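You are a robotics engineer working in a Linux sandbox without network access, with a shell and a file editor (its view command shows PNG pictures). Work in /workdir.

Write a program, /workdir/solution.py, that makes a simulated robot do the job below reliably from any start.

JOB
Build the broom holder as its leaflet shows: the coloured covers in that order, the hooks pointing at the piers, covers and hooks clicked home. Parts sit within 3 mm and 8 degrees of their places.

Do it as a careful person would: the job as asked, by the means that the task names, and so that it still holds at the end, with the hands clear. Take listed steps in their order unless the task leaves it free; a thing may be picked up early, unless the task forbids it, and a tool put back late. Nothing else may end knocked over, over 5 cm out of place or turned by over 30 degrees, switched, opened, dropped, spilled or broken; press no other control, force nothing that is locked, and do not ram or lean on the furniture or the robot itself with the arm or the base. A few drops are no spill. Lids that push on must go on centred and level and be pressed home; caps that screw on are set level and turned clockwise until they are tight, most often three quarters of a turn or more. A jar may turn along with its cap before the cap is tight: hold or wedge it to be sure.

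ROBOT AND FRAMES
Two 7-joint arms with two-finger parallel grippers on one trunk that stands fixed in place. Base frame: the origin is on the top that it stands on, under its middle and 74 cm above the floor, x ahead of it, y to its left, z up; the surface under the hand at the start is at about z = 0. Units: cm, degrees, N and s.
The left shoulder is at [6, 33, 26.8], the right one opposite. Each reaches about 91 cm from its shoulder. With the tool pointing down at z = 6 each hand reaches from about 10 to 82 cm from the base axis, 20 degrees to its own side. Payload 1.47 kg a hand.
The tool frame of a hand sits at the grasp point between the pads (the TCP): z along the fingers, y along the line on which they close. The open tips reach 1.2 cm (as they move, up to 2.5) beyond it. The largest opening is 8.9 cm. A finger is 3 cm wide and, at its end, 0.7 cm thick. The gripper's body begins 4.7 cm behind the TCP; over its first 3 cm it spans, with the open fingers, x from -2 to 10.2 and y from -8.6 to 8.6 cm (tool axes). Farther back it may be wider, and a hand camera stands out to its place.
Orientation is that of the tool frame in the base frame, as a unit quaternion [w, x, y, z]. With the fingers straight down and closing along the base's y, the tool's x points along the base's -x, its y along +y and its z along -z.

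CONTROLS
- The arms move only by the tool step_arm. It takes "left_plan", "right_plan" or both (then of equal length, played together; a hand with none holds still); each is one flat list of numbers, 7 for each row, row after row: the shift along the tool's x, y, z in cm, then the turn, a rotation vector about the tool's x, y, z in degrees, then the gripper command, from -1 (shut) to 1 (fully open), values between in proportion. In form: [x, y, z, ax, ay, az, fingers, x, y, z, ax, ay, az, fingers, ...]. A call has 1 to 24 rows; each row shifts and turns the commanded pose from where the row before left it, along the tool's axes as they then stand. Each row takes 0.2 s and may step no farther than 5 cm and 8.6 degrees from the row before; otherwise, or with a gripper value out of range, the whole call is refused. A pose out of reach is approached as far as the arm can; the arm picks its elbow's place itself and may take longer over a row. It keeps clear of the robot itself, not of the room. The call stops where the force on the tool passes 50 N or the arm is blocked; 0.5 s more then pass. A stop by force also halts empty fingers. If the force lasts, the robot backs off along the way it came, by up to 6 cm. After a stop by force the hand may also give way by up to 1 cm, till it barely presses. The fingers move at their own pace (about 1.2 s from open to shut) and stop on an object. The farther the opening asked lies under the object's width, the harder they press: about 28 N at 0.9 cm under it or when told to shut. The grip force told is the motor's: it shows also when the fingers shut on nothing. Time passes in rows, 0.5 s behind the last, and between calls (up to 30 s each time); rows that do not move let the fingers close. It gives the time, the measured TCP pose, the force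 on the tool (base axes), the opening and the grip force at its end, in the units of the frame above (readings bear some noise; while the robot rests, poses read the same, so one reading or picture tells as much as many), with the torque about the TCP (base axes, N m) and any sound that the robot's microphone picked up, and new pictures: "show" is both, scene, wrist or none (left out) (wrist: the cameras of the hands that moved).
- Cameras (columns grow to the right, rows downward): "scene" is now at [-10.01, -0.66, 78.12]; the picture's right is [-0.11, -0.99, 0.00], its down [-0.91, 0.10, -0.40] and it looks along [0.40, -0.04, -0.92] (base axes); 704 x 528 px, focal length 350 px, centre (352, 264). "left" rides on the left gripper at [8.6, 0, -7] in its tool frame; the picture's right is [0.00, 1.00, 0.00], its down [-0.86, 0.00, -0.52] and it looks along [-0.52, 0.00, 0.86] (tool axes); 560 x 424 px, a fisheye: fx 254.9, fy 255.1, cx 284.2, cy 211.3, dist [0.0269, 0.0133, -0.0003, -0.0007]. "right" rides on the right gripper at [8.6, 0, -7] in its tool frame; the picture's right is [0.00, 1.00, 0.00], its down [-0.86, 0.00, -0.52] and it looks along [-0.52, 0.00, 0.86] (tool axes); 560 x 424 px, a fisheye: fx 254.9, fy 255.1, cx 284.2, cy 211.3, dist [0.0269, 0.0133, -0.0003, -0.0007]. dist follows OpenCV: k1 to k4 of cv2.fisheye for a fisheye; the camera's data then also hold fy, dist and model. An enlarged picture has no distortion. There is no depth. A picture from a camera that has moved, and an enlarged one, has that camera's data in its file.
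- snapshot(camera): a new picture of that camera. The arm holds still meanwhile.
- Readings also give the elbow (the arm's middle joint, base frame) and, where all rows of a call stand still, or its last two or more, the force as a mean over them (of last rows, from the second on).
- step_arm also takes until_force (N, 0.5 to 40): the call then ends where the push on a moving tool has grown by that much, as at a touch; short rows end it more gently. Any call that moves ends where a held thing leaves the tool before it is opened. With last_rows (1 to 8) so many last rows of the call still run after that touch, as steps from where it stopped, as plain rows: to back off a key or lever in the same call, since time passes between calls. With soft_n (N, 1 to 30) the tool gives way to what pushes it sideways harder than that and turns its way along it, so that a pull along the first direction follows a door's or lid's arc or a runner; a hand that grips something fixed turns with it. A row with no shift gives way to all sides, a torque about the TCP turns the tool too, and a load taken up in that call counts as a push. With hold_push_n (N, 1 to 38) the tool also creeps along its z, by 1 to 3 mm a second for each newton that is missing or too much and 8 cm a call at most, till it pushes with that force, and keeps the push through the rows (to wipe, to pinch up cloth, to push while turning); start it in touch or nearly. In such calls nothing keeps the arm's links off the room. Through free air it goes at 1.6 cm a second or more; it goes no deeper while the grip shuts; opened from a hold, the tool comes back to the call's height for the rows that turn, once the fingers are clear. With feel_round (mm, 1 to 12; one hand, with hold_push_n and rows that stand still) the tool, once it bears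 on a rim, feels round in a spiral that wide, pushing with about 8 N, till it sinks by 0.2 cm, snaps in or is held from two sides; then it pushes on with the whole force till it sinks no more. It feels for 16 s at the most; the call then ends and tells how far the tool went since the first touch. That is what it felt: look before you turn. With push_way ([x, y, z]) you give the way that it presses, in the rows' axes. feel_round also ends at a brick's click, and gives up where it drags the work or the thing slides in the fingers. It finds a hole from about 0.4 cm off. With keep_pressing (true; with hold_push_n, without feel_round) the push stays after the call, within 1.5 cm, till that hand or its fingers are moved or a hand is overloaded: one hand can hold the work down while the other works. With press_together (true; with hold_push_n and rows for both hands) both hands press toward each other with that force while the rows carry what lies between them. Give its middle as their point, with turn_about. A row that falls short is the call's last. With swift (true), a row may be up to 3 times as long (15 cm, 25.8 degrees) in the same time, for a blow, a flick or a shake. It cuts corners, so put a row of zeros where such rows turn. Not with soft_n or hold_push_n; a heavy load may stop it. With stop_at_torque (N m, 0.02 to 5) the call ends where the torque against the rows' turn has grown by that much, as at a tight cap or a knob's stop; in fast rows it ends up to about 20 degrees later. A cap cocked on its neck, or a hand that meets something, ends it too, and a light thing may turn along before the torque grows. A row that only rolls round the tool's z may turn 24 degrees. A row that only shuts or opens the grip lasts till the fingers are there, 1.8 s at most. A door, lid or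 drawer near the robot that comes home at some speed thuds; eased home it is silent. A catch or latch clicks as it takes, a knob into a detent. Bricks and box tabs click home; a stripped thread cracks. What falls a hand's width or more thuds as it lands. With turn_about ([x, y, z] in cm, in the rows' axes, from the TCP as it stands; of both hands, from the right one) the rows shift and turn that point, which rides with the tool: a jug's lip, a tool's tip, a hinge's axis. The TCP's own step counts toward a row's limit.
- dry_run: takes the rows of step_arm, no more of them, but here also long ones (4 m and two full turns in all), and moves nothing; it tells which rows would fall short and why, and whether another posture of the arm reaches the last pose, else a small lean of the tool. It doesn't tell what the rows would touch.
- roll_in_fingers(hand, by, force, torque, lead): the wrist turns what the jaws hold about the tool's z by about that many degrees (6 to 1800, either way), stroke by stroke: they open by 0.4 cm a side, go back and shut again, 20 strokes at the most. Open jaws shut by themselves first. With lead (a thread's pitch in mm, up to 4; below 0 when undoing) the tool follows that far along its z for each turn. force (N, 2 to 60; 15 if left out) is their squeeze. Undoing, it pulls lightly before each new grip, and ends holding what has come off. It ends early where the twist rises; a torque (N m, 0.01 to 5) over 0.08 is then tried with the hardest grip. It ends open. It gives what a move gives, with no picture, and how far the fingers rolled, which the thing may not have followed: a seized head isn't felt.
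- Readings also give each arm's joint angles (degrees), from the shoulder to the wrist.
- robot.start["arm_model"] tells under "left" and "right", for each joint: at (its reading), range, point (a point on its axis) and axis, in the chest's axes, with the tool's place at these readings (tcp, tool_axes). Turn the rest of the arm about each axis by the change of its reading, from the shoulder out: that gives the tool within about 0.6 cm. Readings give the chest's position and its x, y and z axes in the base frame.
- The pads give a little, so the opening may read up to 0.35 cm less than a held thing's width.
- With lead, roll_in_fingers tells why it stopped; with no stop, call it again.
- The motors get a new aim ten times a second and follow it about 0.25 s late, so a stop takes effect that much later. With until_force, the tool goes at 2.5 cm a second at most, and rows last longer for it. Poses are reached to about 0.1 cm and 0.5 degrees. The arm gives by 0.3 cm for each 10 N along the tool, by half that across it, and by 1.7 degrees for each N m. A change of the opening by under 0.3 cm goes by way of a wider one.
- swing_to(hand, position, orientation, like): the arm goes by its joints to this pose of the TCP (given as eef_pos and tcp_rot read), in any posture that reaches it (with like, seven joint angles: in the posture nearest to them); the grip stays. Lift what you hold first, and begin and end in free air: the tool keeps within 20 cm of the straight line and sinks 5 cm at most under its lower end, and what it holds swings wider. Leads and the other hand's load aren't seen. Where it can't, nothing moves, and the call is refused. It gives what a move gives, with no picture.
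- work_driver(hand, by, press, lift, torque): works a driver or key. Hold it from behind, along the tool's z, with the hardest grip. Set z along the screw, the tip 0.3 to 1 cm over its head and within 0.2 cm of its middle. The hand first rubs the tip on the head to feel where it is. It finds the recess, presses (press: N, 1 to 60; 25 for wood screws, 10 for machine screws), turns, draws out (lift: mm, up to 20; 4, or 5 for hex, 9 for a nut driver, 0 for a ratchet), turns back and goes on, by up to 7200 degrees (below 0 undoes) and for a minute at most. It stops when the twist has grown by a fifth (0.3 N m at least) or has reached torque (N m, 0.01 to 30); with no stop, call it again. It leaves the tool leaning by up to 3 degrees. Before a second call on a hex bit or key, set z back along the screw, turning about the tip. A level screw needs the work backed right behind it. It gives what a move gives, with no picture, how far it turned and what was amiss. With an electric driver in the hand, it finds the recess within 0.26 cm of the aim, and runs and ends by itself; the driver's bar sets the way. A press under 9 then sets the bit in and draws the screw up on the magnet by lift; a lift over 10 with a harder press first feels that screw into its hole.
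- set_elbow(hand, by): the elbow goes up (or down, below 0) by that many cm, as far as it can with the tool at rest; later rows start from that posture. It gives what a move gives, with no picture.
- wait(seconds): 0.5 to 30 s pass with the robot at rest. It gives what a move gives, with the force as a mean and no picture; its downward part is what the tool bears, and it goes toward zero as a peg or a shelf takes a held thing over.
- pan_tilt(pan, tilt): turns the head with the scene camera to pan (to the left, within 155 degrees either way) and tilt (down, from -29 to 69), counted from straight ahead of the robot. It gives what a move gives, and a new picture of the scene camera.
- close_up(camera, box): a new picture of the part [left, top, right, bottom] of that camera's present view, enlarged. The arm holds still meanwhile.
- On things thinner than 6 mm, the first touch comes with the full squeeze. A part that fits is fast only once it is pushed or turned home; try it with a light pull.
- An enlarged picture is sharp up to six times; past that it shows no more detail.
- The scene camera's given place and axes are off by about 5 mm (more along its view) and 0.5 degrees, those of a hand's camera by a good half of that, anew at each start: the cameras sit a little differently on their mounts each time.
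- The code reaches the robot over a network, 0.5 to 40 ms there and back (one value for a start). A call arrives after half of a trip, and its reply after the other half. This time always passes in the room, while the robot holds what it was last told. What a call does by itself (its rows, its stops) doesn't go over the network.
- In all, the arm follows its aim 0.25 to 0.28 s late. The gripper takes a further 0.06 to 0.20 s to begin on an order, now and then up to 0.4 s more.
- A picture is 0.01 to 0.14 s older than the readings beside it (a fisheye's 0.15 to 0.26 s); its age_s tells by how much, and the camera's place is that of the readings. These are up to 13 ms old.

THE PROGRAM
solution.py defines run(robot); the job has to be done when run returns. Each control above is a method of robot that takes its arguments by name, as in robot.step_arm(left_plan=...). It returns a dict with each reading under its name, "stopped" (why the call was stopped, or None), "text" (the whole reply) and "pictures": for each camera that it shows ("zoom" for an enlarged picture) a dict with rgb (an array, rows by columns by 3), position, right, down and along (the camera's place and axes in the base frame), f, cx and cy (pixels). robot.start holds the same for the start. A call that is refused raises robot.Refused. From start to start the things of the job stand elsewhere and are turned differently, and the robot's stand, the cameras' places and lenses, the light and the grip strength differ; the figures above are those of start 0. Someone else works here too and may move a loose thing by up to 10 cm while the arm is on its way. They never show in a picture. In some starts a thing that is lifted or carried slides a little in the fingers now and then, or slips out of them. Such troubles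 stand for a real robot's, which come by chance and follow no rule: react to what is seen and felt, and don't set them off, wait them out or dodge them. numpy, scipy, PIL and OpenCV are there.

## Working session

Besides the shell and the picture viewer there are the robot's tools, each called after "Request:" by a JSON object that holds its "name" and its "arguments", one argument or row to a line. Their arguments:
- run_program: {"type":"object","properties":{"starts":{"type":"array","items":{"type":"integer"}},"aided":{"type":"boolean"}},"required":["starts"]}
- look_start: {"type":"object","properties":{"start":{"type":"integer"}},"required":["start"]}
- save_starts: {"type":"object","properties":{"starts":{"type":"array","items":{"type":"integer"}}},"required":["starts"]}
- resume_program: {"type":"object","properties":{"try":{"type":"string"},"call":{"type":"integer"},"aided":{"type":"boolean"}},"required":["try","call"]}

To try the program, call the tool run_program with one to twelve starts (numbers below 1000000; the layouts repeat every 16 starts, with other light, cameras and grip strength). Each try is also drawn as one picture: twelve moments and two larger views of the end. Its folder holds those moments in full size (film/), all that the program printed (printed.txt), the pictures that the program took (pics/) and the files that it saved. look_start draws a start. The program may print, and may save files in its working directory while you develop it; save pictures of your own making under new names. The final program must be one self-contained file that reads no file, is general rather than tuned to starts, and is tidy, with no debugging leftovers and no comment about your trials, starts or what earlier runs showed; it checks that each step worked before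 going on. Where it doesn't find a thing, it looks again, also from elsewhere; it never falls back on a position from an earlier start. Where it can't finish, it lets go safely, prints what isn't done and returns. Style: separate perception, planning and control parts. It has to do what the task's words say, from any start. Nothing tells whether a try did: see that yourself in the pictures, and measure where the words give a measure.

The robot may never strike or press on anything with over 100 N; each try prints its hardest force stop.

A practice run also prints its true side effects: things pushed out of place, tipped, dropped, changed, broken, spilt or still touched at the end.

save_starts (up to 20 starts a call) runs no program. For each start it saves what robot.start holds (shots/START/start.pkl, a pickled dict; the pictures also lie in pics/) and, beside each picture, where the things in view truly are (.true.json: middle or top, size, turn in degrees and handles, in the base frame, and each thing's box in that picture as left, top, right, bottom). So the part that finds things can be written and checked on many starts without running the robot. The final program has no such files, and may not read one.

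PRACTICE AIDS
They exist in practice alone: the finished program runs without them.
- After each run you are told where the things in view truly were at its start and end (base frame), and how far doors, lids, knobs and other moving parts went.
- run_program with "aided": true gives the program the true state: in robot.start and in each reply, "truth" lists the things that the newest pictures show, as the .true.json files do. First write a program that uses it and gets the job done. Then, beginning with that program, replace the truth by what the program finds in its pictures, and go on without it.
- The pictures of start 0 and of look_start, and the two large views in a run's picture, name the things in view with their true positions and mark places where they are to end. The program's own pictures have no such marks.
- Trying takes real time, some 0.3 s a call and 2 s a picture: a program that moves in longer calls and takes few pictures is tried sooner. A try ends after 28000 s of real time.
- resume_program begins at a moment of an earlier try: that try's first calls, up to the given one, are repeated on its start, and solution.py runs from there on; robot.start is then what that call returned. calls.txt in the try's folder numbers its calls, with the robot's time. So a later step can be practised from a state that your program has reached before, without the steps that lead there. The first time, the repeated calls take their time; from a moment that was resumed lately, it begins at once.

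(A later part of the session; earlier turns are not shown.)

View /workdir/pics/a.png

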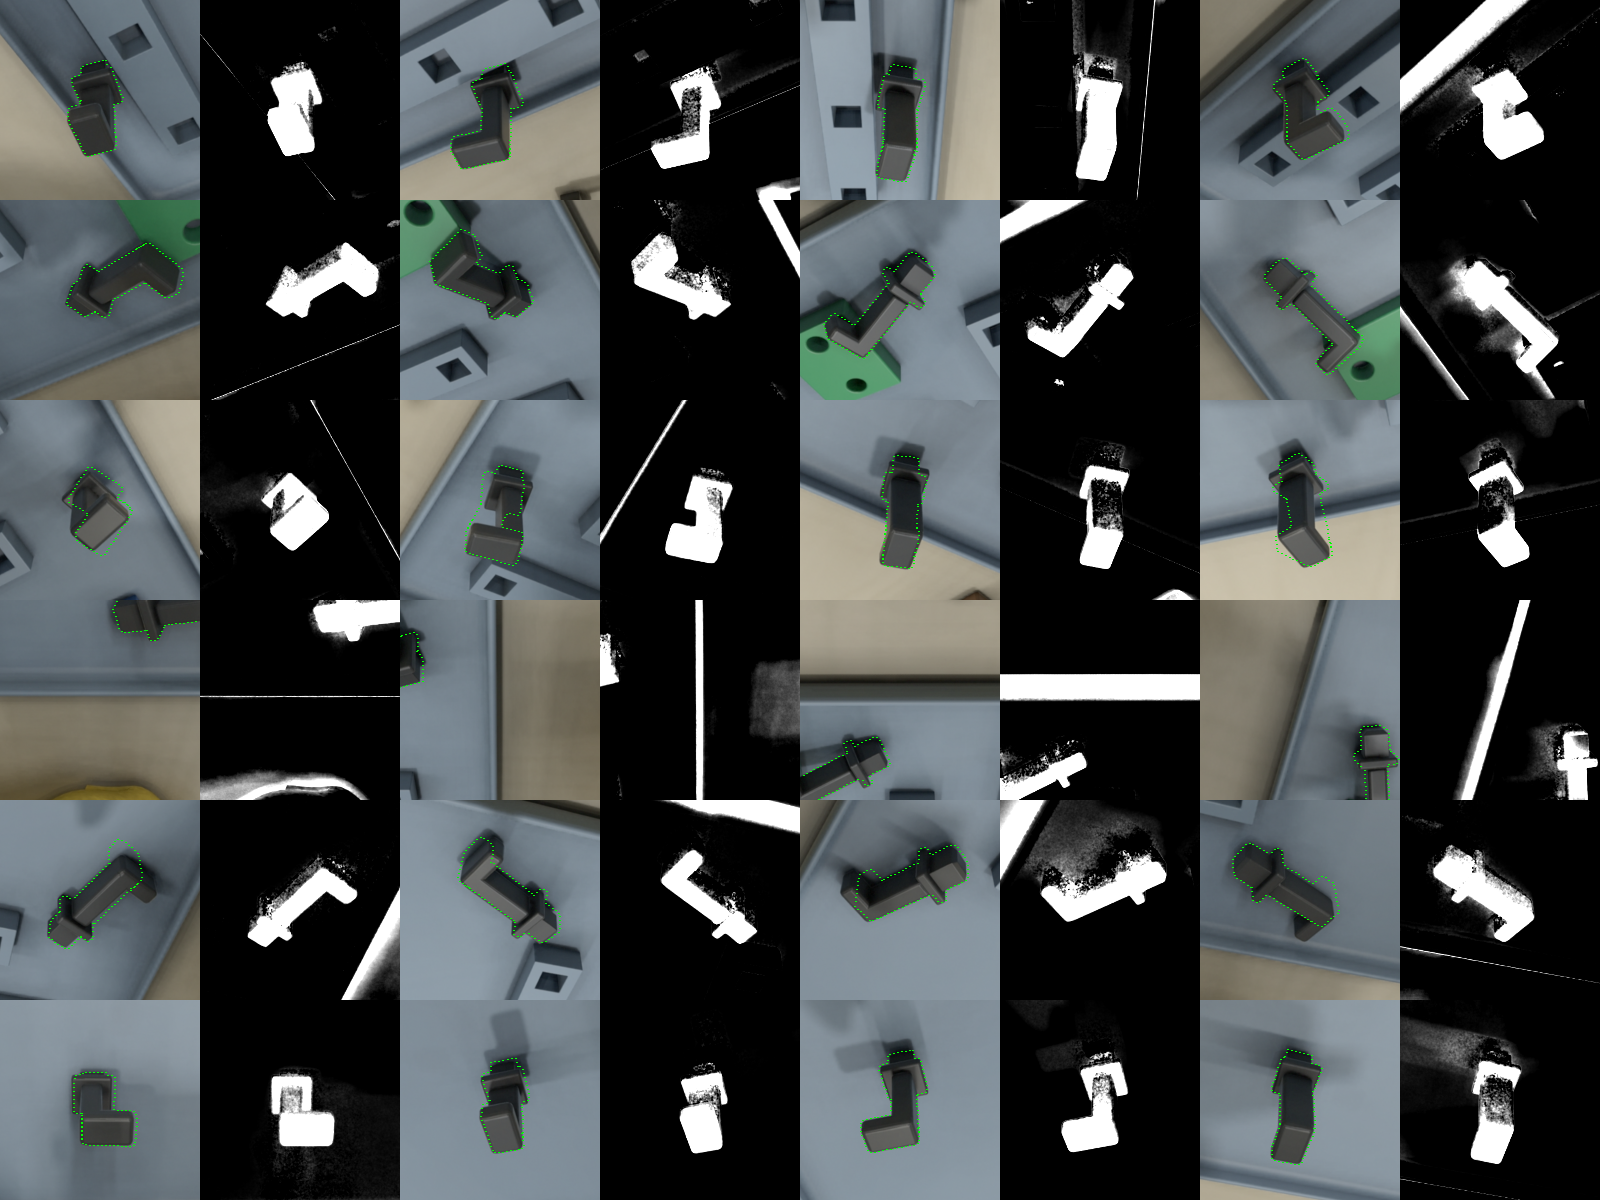

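```bash
cd /workdir && wc -l src/*.py && cat src/0_head.py src/a_geometry.py src/b_models.py
```

```text
   11 src/0_head.py
  119 src/a_geometry.py
  152 src/b_models.py
  234 src/c_edges.py
  337 src/d_search.py
  106 src/e_world.py
  182 src/f_arms.py
  275 src/g_grasps.py
  146 src/h_control.py
  152 src/i_scout.py
  267 src/j_job.py
 1981 total
import functools
import heapq
import itertools
from dataclasses import dataclass

import cv2
import numpy as np
from scipy import ndimage
from scipy.spatial import ConvexHull
from scipy.spatial.transform import Rotation

# --------------------------------------------------------------------------
# Geometry.  Poses are 4 x 4 matrices; units are cm, degrees and newtons.
# --------------------------------------------------------------------------

X, Y, Z = np.eye(3)


def unit(v):
    return v / np.linalg.norm(v, axis=-1, keepdims=True)


def shift(*p):
    T = np.eye(4)
    T[:3, 3] = p
    return T


def turn(axis, degrees=1.0):
    """The turn about an axis; with no angle given, the axis is a rotation vector."""
    T = np.eye(4)
    T[:3, :3] = cv2.Rodrigues(np.radians(degrees) * np.asarray(axis, float))[0]
    return T


def frame(x, y, z, origin):
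    T = shift(*origin)
    T[:3, :3] = np.column_stack([x, y, z])
    return T


def inverse(T):
    return frame(*T[:3, :3], -T[:3, :3].T @ T[:3, 3])


def carry(T, points):
    return np.asarray(points, float) @ T[:3, :3].T + T[:3, 3]


def nudge(T, d):
    """T shifted by d[:3] and turned about its own origin by d[3:], both in the outer axes."""
    out = turn(d[3:]) @ T
    out[:3, 3] = T[:3, 3] + d[:3]
    return out


def difference(A, B):
    """The nudge that takes B to A."""
    spin = Rotation.from_matrix(A[:3, :3] @ B[:3, :3].T).as_rotvec(degrees=True)
    return np.concatenate([A[:3, 3] - B[:3, 3], spin])


def gap(A, B):
    """Distance and angle between two poses."""
    d = difference(A, B)
    return np.linalg.norm(d[:3]), np.linalg.norm(d[3:])


def angle_between(a, b):
    return np.degrees(np.arccos(np.clip(unit(a) @ unit(b), -1, 1)))


def heading(v):
    return np.degrees(np.arctan2(v[1], v[0]))


def ring(radius, z, x=0.0, y=0.0, corners=24):
    a = np.linspace(0, 2 * np.pi, corners, endpoint=False)
    return np.column_stack([x + radius * np.cos(a), y + radius * np.sin(a), np.full(corners, z)])


def rectangle(half_x, half_y, z, x=0.0, y=0.0):
    return np.array([[x + i * half_x, y + j * half_y, z] for i, j in ((-1, -1), (1, -1), (1, 1), (-1, 1))])


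class Solid:
    """A convex body, known by its corners and by the planes that bound it."""

    def __init__(self, corners, planes=None):
        self.corners = np.asarray(corners, float)
        if planes is None:
            planes = np.unique(ConvexHull(self.corners).equations.round(5), axis=0)
        self.planes = planes

    def at(self, T):
        return Solid(carry(T, self.corners), self.planes @ inverse(T))

    def clearance(self, points):
        """How far the points lie outside (a lower bound; negative inside)."""
        return (points @ self.planes[:, :3].T + self.planes[:, 3]).max(-1)

    def meets(self, origin, rays, reach=np.inf):
        """Whether origin + t * ray is inside for some t between 0 and reach."""
        height = self.planes[:, :3] @ origin + self.planes[:, 3]
        slope = rays @ self.planes[:, :3].T
        t = -height / np.where(np.abs(slope) < 1e-9, 1e-9, slope)
        first = np.where(slope < 0, t, 0).max(1)
        last = np.where(slope < 0, np.inf, t).min(1)
        return np.maximum(first, 0) < np.minimum(last, reach)


def block(xs, ys, zs, bevel=0.0):
    corners = np.array(list(itertools.product(xs, ys, zs)), float)
    if bevel:
        inward = bevel * np.sign(corners.mean(0) - corners)
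        corners = np.vstack([corners + inward * (1 - axis) for axis in np.eye(3)])
    return Solid(corners)


def drum(radius, z0, z1, x=0.0, y=0.0, bevel=0.0, corners=24):
    levels = [(radius, z0 + bevel), (radius, z1 - bevel)]
    if bevel:
        levels += [(radius - bevel, z0), (radius - bevel, z1)]
    return Solid(np.vstack([ring(r, z, x, y, corners) for r, z in levels]))


def placed(solids, T):
    return [solid.at(T) for solid in solids]


# --------------------------------------------------------------------------
# Models: the kit, what stands round it, and the gripper
# --------------------------------------------------------------------------

class Shape:
    """Convex solids, the contrast of their outline (None: unused) and outlines marked on their faces."""

    def __init__(self, solids, contrast, marks=()):
        self.solids, self.contrast, self.marks = solids, contrast, list(marks)
        self.corners = np.vstack([solid.corners for solid in solids])
        self.middle = (self.corners.min(0) + self.corners.max(0)) / 2


# The rail's x runs from the pier that has no stud to the far end, its y from the sockets to the piers.
PLATE_Z, PIER_Z, PIN_Z = 3.2, 6.0, 6.9
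PIER_XS, PIER_Y, SOCKET_Y = (-16.0, -8.0, 0.0, 8.0, 16.0), 1.4, -3.0
AXLE_XS = tuple(x - 3.0 for x in PIER_XS[1:])
RAIL = Shape(
    [block((-19.5, 19.5), (-4.8, 4.8), (0, 1.8)), block((-17.5, 17.5), (-4.2, 4.2), (1.8, PLATE_Z))]
    + [block((x - 0.75, x + 0.75), (PIER_Y - 1.9, PIER_Y + 1.9), (PLATE_Z, PIER_Z)) for x in PIER_XS]
    + [drum(0.4, PIER_Z, PIN_Z, x, PIER_Y, corners=8) for x in PIER_XS[1:]],
    None,
    [(rectangle(17.5, 4.2, PLATE_Z), Z, -1)]
    + [(rectangle(0.52, 0.52, PLATE_Z, x, SOCKET_Y), Z, 1) for x in PIER_XS]
    + [(ring(0.415, PLATE_Z, x, PIER_Y), Z, 1) for x in AXLE_XS])
RAIL_HOLES = Shape(RAIL.solids, None, RAIL.marks[1:])

# Each part's origin is the middle of its underside as it is fitted; a hook's nose points along y.
AXLE = Shape([drum(0.4, 0, 4.9, bevel=0.12)], 0, [(ring(0.28, 4.9), Z, 0), (ring(0.28, 0), -Z, 0)])
ROLLER = Shape([drum(1.66, 0, 2.72, bevel=0.1, corners=32)], 1,
               [(ring(0.44, 2.6), Z, 1), (ring(0.44, 0.12), -Z, 1)])
COVER = Shape([block((-2.4, 2.4), (-1.9, 1.9), (0, 1.1), 0.03)], 0,
              [(ring(0.47, z, x), side, 1) for x in (-1.5, 1.5) for z, side in ((1.1, Z), (0.0, -Z))])
COLOURS = ('red', 'yellow', 'green', 'blue')
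HOOK_COLLAR = block((-0.8, 0.8), (-0.8, 0.8), (1.1, 1.43), 0.08)
HOOK = Shape([Solid(np.vstack([rectangle(0.39, 0.39, 0), rectangle(0.5, 0.5, 0.14), rectangle(0.5, 0.5, 1.1)])),
              HOOK_COLLAR,
              block((-0.56, 0.56), (-0.4, 0.4), (1.35, 4.3), 0.09),
              block((-0.56, 0.56), (-0.4, 1.48), (3.78, 4.5), 0.09)], 1)


@dataclass(eq=False)
class Kind:
    """What all parts of one sort have in common."""

    name: str
    shape: Shape
    symmetries: np.ndarray  # the poses that map the part onto itself
    pinches: tuple  # the axes along which fingers may close on it
    rests: tuple  # the turns in which it may be put down, each with a cost
    seats: list  # where it goes, in the rail's frame
    entry: float  # how far above its seat it first meets the rail
    clicks: bool


def symmetries(shape, spins):
    flip = shift(*shape.middle) @ turn(X, 180) @ shift(*-shape.middle)
    return np.array([turn(Z, 360 * k / spins) @ end for end in (np.eye(4), flip) for k in range(spins)])


UPRIGHT = np.eye(4)
AXLES = Kind('axle', AXLE, symmetries(AXLE, 18), (Y,), ((turn(X, 90), 0),),
             [shift(x, PIER_Y, 2.0) for x in AXLE_XS], 1.2, False)
ROLLERS = Kind('roller', ROLLER, symmetries(ROLLER, 18), (Y,), ((UPRIGHT, 0),),
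               [shift(x, PIER_Y, PLATE_Z) for x in AXLE_XS], PIN_Z - PLATE_Z, False)
COVERS = Kind('cover', COVER, symmetries(COVER, 2), (Y, X), ((UPRIGHT, 0),),
              [shift(x + 1.5, PIER_Y, PIER_Z) for x in AXLE_XS], PIN_Z - PIER_Z, True)
HOOKS = Kind('hook', HOOK, np.array([UPRIGHT]), (X, -X, Y, -Y, Z, -Z),
             ((UPRIGHT, 0), (turn(X, 98), 1.0), (turn(X, -75), 1.2), (turn(Y, 94), 2.0), (turn(Y, -94), 2.0)),
             [shift(x, SOCKET_Y, 2.1) for x in PIER_XS], 1.1, True)
STEPS = (AXLES, ROLLERS, COVERS, HOOKS)

# By the material that a search goes for: the tint by which it shows from near, and the parts made of it.
MATERIALS = {'steel': ('steel', [(AXLES, '')]), **{colour: (colour, [(COVERS, colour)]) for colour in COLOURS},
             'black': ('dark', [(HOOKS, ''), (ROLLERS, '')])}

TRAY_HALF, TRAY_FLOOR, TRAY_RIM = np.array([13.96, 9.96]), 0.4, 1.4
RACK_X, RACK_AXLE_YS = -9.5, (-6.6, -2.2, 2.2, 6.6)


def tray_shape(racks, hole):
    """A tray with racks, each given by its x, its height and the y of its holes."""
    x, y = TRAY_HALF
    solids = [block((-x, x), (-y, y), (0, TRAY_FLOOR))]
    for s in (-1, 1):
        solids += [block((s * (x - 0.3), s * x), (-y, y), (0, TRAY_RIM)),
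                   block((-x, x), (s * (y - 0.3), s * y), (0, TRAY_RIM))]
        solids += [block((s * (x - 0.65), s * x), (t * (y - 0.65), t * y), (0, TRAY_RIM)) for t in (-1, 1)]
    marks = [(rectangle(x - 0.15, y - 0.15, TRAY_RIM), Z, 1)]
    for x, z, ys in racks:
        solids.append(block((x - 1.1, x + 1.1), (ys[0] - 1.1, ys[-1] + 1.1), (0, z)))
        marks += [(rectangle(1.1, ys[-1] + 1.1, z, x), Z, -1)] + [(rectangle(hole, hole, z, x, y), Z, 1) for y in ys if hole]
    return Shape(solids, None, marks)


AXLE_TRAY = tray_shape([(RACK_X, 1.8, RACK_AXLE_YS)], 0)
HOOK_TRAY = tray_shape([(-10.0, 1.6, (-5, 0, 5)), (-4.5, 1.6, (-2.5, 2.5))], 0.55)

# The leaflet's origin is the middle of its lower edge; it leans back along x.  SHEET has x to the reader's right.
SHEET, SHEET_SIZE = turn(Y, 30) @ frame(-Y, Z, -X, (0, 21, 0)), np.array([42.0, 29.7])
SHEET_CORNERS = carry(SHEET, rectangle(*SHEET_SIZE / 2, 0, *SHEET_SIZE / 2))
LEAFLET = Shape([Solid(np.vstack([SHEET_CORNERS, SHEET_CORNERS[2:] * [1.1, 1, 0]]))], None,
                [(SHEET_CORNERS, SHEET[:3, 2], 0)])

WALL = block((17, 60), (-150, 150), (0, 120))
HEAD_STAND = [drum(6.0, 0, 8.5, corners=12), block((-13, 8), (-3, 3), (8, 12)), block((-9, 2.5), (-4, 4), (12, 75))]


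def finger_tip(width):
    """How far the finger tips reach beyond the TCP at this opening."""
    return np.sqrt(5.5 ** 2 - (width / 2 - 0.9) ** 2) - 2.99


@functools.lru_cache(maxsize=None)
def finger_solids(width):
    tip, inner = finger_tip(width), width / 2
    outer = max(5.5, inner + 4.2)
    solids = []
    for s in (-1, 1):
        link = ((inner + 0.3, 3.7), (inner + 1.7, 3.7), (outer, 6.5), (outer, 8.0), (inner + 0.3, 8.0))
        solids += [block((-1.5, 1.5), (s * inner, s * (inner + 0.7)), (tip - 4.2, tip)),
                   block((-0.9, 0.9), (s * (inner + 0.5), s * (inner + 1.4)), (tip - 4.6, tip - 1.1)),
                   Solid([[x, s * y, tip - back] for x in (-1.2, 1.2) for y, back in link])]
    return solids


PALM = [Solid(np.vstack([rectangle(2.0, 5.2, -4.7), rectangle(3.3, 5.2, -9.0), rectangle(3.8, 4.4, -14.5)])),
        block((-5.6, -2.5), (-1.5, 1.5), (-11.7, -7.7)),
        block((-1.3, 1.3), (-1.3, 1.3), (-2.5, 0.1)).at(shift(8.6, 0, -7) @ turn(Y, -31.2)),
        Solid([[x, y, z - dz] for x, z in ((3, -11.0), (8.6, -7.8)) for y in (-1, 1) for dz in (0, 1.2)])]


def skin(solid, spacing):
    """Points spread over a solid's surface."""
    points = [solid.corners]
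    for a, b, c in solid.corners[ConvexHull(solid.corners).simplices]:
        n = int(np.ceil(max(np.linalg.norm(b - a), np.linalg.norm(c - a), np.linalg.norm(c - b)) / spacing))
        points.append([a + (b - a) * i / n + (c - a) * j / n for i in range(n + 1) for j in range(n + 1 - i)])
    points = np.vstack(points)
    return points[np.unique(np.round(points / spacing), axis=0, return_index=True)[1]]


@functools.lru_cache(maxsize=None)
def finger_points(width):
    """Points on the fingers, closest together at the tips."""
    fine, coarse = (np.vstack([skin(solid, spacing) for solid in finger_solids(width)]) for spacing in (0.45, 1.1))
    return np.vstack([fine[fine[:, 2] > finger_tip(width) - 1.6], coarse])


PALM_POINTS = np.vstack([skin(solid, 1.6) for solid in PALM])
```

```bash
cd /workdir && cat src/c_edges.py
```

```text
# --------------------------------------------------------------------------
# Perception 1: pictures, and fitting the edges of a known shape to them
# --------------------------------------------------------------------------

class Lens:
    """A pinhole or fisheye lens; points are in the camera's own frame."""

    def __init__(self, picture):
        self.f = np.array([picture['f'], picture.get('fy', picture['f'])])
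        self.centre = np.array([picture['cx'], picture['cy']]) - 0.5
        self.bend = np.append(np.asarray(picture['dist'])[3::-1], 1.0) if picture.get('model') == 'fisheye' else None

    def project(self, points):
        if self.bend is None:
            return self.f * points[..., :2] / np.maximum(points[..., 2:], 1e-3) + self.centre
        aside = np.linalg.norm(points[..., :2], axis=-1, keepdims=True) + 1e-9
        angle = np.minimum(np.arctan2(aside, points[..., 2:]), 1.6)
        return self.f * angle * np.polyval(self.bend, angle ** 2) * points[..., :2] / aside + self.centre

    def rays(self, pixels):
        flat = (pixels - self.centre) / self.f
        if self.bend is not None:
            angle = radius = np.linalg.norm(flat, axis=-1, keepdims=True) + 1e-9
            for _ in range(6):
                angle = radius / np.polyval(self.bend, angle ** 2)
            flat = flat * np.tan(np.minimum(angle, 1.5)) / radius
        return np.concatenate([flat, np.ones_like(flat[..., :1])], -1)


class HandCamera:
    """What is known of a hand's camera: its pose on the tool, and the hue that it sees on the table."""

    def __init__(self, picture, tool):
        along = unit(np.array(picture['along']))
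        down = unit(np.cross(along, picture['right']))
        self.mount = inverse(tool) @ frame(np.cross(down, along), down, along, picture['position'])
        self.lens, self.size = Lens(picture), np.array(picture['rgb'].shape[1::-1])
        self.table_hue = np.zeros(2)


class View:
    """A hand camera's picture, with the tool pose that it was taken from and the solids that screen it."""

    def __init__(self, picture, tool, source, screens=()):
        self.image = cv2.GaussianBlur(picture['rgb'].astype(np.float32), (0, 0), 0.8)
        self.lens = Lens(picture)
        self.size = np.array(self.image.shape[1::-1])
        self.tool, self.source, self.screens = tool, source, list(screens)

    @property
    def camera(self):
        return self.tool @ self.source.mount

    def project(self, points):
        return self.lens.project(carry(inverse(self.camera), points))

    def rays(self, pixels):
        """Directions (base axes) through the pixels, each one cm long along the camera's axis."""
        return self.lens.rays(pixels) @ self.camera[:3, :3].T

    def scale(self, point):
        """Pixels per cm at this point."""
        local = carry(inverse(self.camera), point)
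        return self.lens.f[0] / max(local[2] if self.lens.bend is None else np.linalg.norm(local), 1.0)

    def inside(self, pixels, margin=0.0):
        framed = ((pixels >= margin) & (pixels <= self.size - 1 - margin)).all(-1)
        if self.lens.bend is None:
            return framed
        return framed & (np.linalg.norm((pixels - self.lens.centre) / self.lens.f, axis=-1) < 1.08)

    def hidden(self, solids, pixels, depth=np.inf):
        origin, rays = self.camera[:3, 3], self.rays(pixels)
        hit = np.zeros(len(pixels), bool)
        for solid in solids:
            hit |= solid.meets(origin, rays, depth)
        return hit


def lookup(image, pixels):
    """Bilinear samples of an image at an array of pixels with two leading axes."""
    return cv2.remap(image, pixels.astype(np.float32), None, cv2.INTER_LINEAR, borderMode=cv2.BORDER_REPLICATE)


def trace(view, T, corners, spacing):
    """Points along the outline of convex corners as the view sees it, with outward normals."""
    flat = view.project(carry(T, corners))
    a = cv2.convexHull(flat.astype(np.float32), returnPoints=False)[:, 0]
    b = np.roll(a, -1)
    length = np.linalg.norm(flat[b] - flat[a], axis=1) + 1e-9
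    end = np.cumsum(length)
    count = int(np.clip(end[-1] / spacing, 8, 160))
    s = (np.arange(count) + 0.5) * end[-1] / count
    k = np.searchsorted(end, s)
    points = corners[b[k]] + ((end[k] - s) / length[k])[:, None] * (corners[a[k]] - corners[b[k]])
    along = (flat[b[k]] - flat[a[k]]) / length[k, None]
    return points, np.column_stack([along[:, 1], -along[:, 0]])


def expected_edges(view, shape, T, others=(), spacing=5.0):
    """The shape's edges that the view should show: points (shape frame), normals and contrasts."""
    own, camera = placed(shape.solids, T), view.camera
    front = list(others) + view.screens
    found = [(np.zeros((0, 3)), np.zeros((0, 2)), np.zeros(0))]
    outlines = [] if shape.contrast is None else [(s.corners, None, shape.contrast) for s in shape.solids]
    for corners, facing, contrast in outlines + shape.marks:
        if facing is not None and unit(camera[:3, 3] - carry(T, corners.mean(0))) @ T[:3, :3] @ facing < 0.25:
            continue
        points, normals = trace(view, T, corners, spacing)
        found.append((points, normals, np.full(len(points), contrast + (10 if facing is None else 0))))
    points, normals, contrast = (np.concatenate(column) for column in zip(*found))
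    rim = contrast > 5
    world = carry(T, points)
    pixels, depth = view.project(world), carry(inverse(camera), world)[:, 2]
    keep = view.inside(pixels, 4) & (depth > 1)
    keep &= ~view.hidden(own, pixels + 2.5 * normals * rim[:, None], np.where(rim, np.inf, depth - 0.25))
    keep &= ~view.hidden(front, pixels + 2.5 * normals, depth - 0.25)
    return points[keep], normals[keep], (contrast - 10 * rim)[keep]


def edge_strength(view, pixels, normals, contrast):
    """How sharply the colour changes across edges, for rows of pixels with one column for each edge.

    A contrast of 1 asks for a darker inside, -1 for a lighter one, 0 for any change.
    """
    inner, outer = (lookup(view.image, pixels + side * normals) for side in (-1.2, 1.2))
    change = (outer - inner) / np.sqrt(0.5 * (outer + inner).mean(-1, keepdims=True) + 10) / 8
    light = change.mean(-1)
    hue = np.linalg.norm(change - light[..., None], axis=-1)
    signed = light * contrast
    return np.where(contrast == 0, np.abs(light), np.maximum(signed, -0.3 * signed)) + hue


class Sighting:
    """The edges that one view shows within some reach (cm) of where a shape's edges are expected."""

    FAINT = 0.035

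    def __init__(self, view, shape, T, reach, others=()):
        self.view = view
        self.points, self.normals, contrast = expected_edges(view, shape, T, others)
        self.scale = view.scale(T[:3, 3])
        self.target = view.project(carry(T, self.points))
        self.strength = np.zeros(len(self.points))
        if not len(self.points):
            return
        span = int(np.clip(reach * self.scale, 3, 60))
        steps = np.arange(-span - 1.0, span + 2)
        s = edge_strength(view, self.target + steps[:, None, None] * self.normals, self.normals, contrast).T
        left, middle, right = s[:, :-2], s[:, 1:-1], s[:, 2:]
        merit = np.sqrt(middle) * ((middle >= left) & (middle >= right)) * (1 - 0.5 * (steps[1:-1] / span) ** 2)
        best = np.arange(len(s)), merit.argmax(1)
        fine = 0.5 * (right[best] - left[best]) / np.maximum(2 * middle[best] - left[best] - right[best], 1e-6)
        self.target = self.target + (steps[1:-1][best[1]] + np.clip(fine, -0.5, 0.5))[:, None] * self.normals
        self.strength = np.where(merit[best] > 0, middle[best], 0)

    def errors(self, T):
        """Edge errors (cm), their weights, the points and the errors' slopes by the points."""
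        world = carry(T, self.points)
        probes = world + 0.01 * np.vstack([np.zeros(3), np.eye(3)])[:, None]
        error = ((self.view.project(probes) - self.target) * self.normals).sum(-1) / self.scale
        weight = np.clip(self.strength / self.FAINT - 0.7, 0, 2) / 2
        return error[0], weight, world, (error[1:] - error[0]).T / 0.01

    def agreement(self, T):
        """For each expected edge point, how well (0 to 1) the picture bears it out."""
        error, weight, _, _ = self.errors(T)
        return np.minimum(2 * weight, 1) * np.exp(-0.5 * (error / (0.025 + 0.6 / self.scale)) ** 2)


def pose_slopes(world, slope, origin):
    return np.hstack([slope, np.radians(np.cross(world - origin, slope))])


def fit_shape(views, shape, T, doubt, reaches=(0.4, 0.2, 0.1, 0.06), others=()):
    """The pose near T whose edges best match the views, and the share of its edges that were seen.

    doubt gives how far T may be off, along and about the base axes, or a full 6 x 6 stiffness.
    """
    stiffness = np.diag(1 / np.square(doubt)) if np.ndim(doubt) == 1 else doubt
    guess = T
    for reach in reaches:
        sightings = [Sighting(view, shape, T, reach, others) for view in views]
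        for _ in range(4):
            H, g = stiffness.copy(), stiffness @ difference(T, guess)
            for sighting in sightings:
                error, weight, world, slope = sighting.errors(T)
                J = pose_slopes(world, slope, T[:3, 3])
                weight = weight / (1 + (error / (0.3 * reach)) ** 2) ** 2 / (0.05 + 0.5 * reach) ** 2
                H += J.T @ (weight[:, None] * J)
                g += J.T @ (weight * error)
            T = nudge(T, -np.linalg.solve(H, g))
    seen = np.concatenate([sighting.agreement(T) for sighting in sightings])
    return T, seen.sum() / max(len(seen), 25)


def slid(views, shape, T, radius, others=()):
    """T shifted sideways, within a radius, to where the views show most of the shape's edges."""
    offsets = np.mgrid[-radius:radius:21j, -radius:radius:21j, :1].reshape(3, -1).T
    score = -1e-3 * np.linalg.norm(offsets, axis=1)
    for view in views:
        points, normals, contrast = expected_edges(view, shape, T, others, spacing=8.0)
        if len(points):
            pixels = view.project(carry(T, points) + offsets[:, None])
            blur = 0.03 * radius * view.scale(T[:3, 3])
            strength = [edge_strength(view, pixels + side * normals, normals, contrast) for side in (-blur, 0, blur)]
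            score += np.minimum(np.max(strength, 0), 0.2).sum(1)
    return shift(*offsets[score.argmax()]) @ T


def calibrate(views, shape, T, starts):
    """Fit a level shape's pose together with the pose of the views' camera on its hand.

    starts gives, for each view, where that view alone shows the shape.
    """
    source = views[0].source
    stiffness = np.diag(1 / np.square([5, 5, 0.5, 0.02, 0.02, 10] + [0.5] * 3 + [0.7] * 3))
    guess, given = T, source.mount
    for stage, reach in enumerate((0.4, 0.25, 0.12, 0.06, 0.06)):
        sightings = [Sighting(view, shape, T if stage else start, reach) for view, start in zip(views, starts)]
        for tolerance in (0.3 * reach,) * 4 if stage else (2.0, 1.0, 0.5, 0.25, 0.12):
            H = stiffness.copy()
            g = stiffness @ np.concatenate([difference(T, guess), difference(source.mount, given)])
            for sighting in sightings:
                error, weight, world, slope = sighting.errors(T)
                axes, eye = sighting.view.tool[:3, :3], sighting.view.camera[:3, 3]
                by_camera = -pose_slopes(world, slope, eye)
                J = np.hstack([pose_slopes(world, slope, T[:3, 3]), by_camera[:, :3] @ axes, by_camera[:, 3:] @ axes])
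                weight = weight / (1 + (error / tolerance) ** 2) ** 2 / (0.05 + 0.5 * reach) ** 2
                H += J.T @ (weight[:, None] * J)
                g += J.T @ (weight * error)
            step = -np.linalg.solve(H, g)
            T, source.mount = nudge(T, step[:6]), nudge(source.mount, step[6:])
    return T, np.concatenate([sighting.agreement(T) for sighting in sightings]).mean()
```

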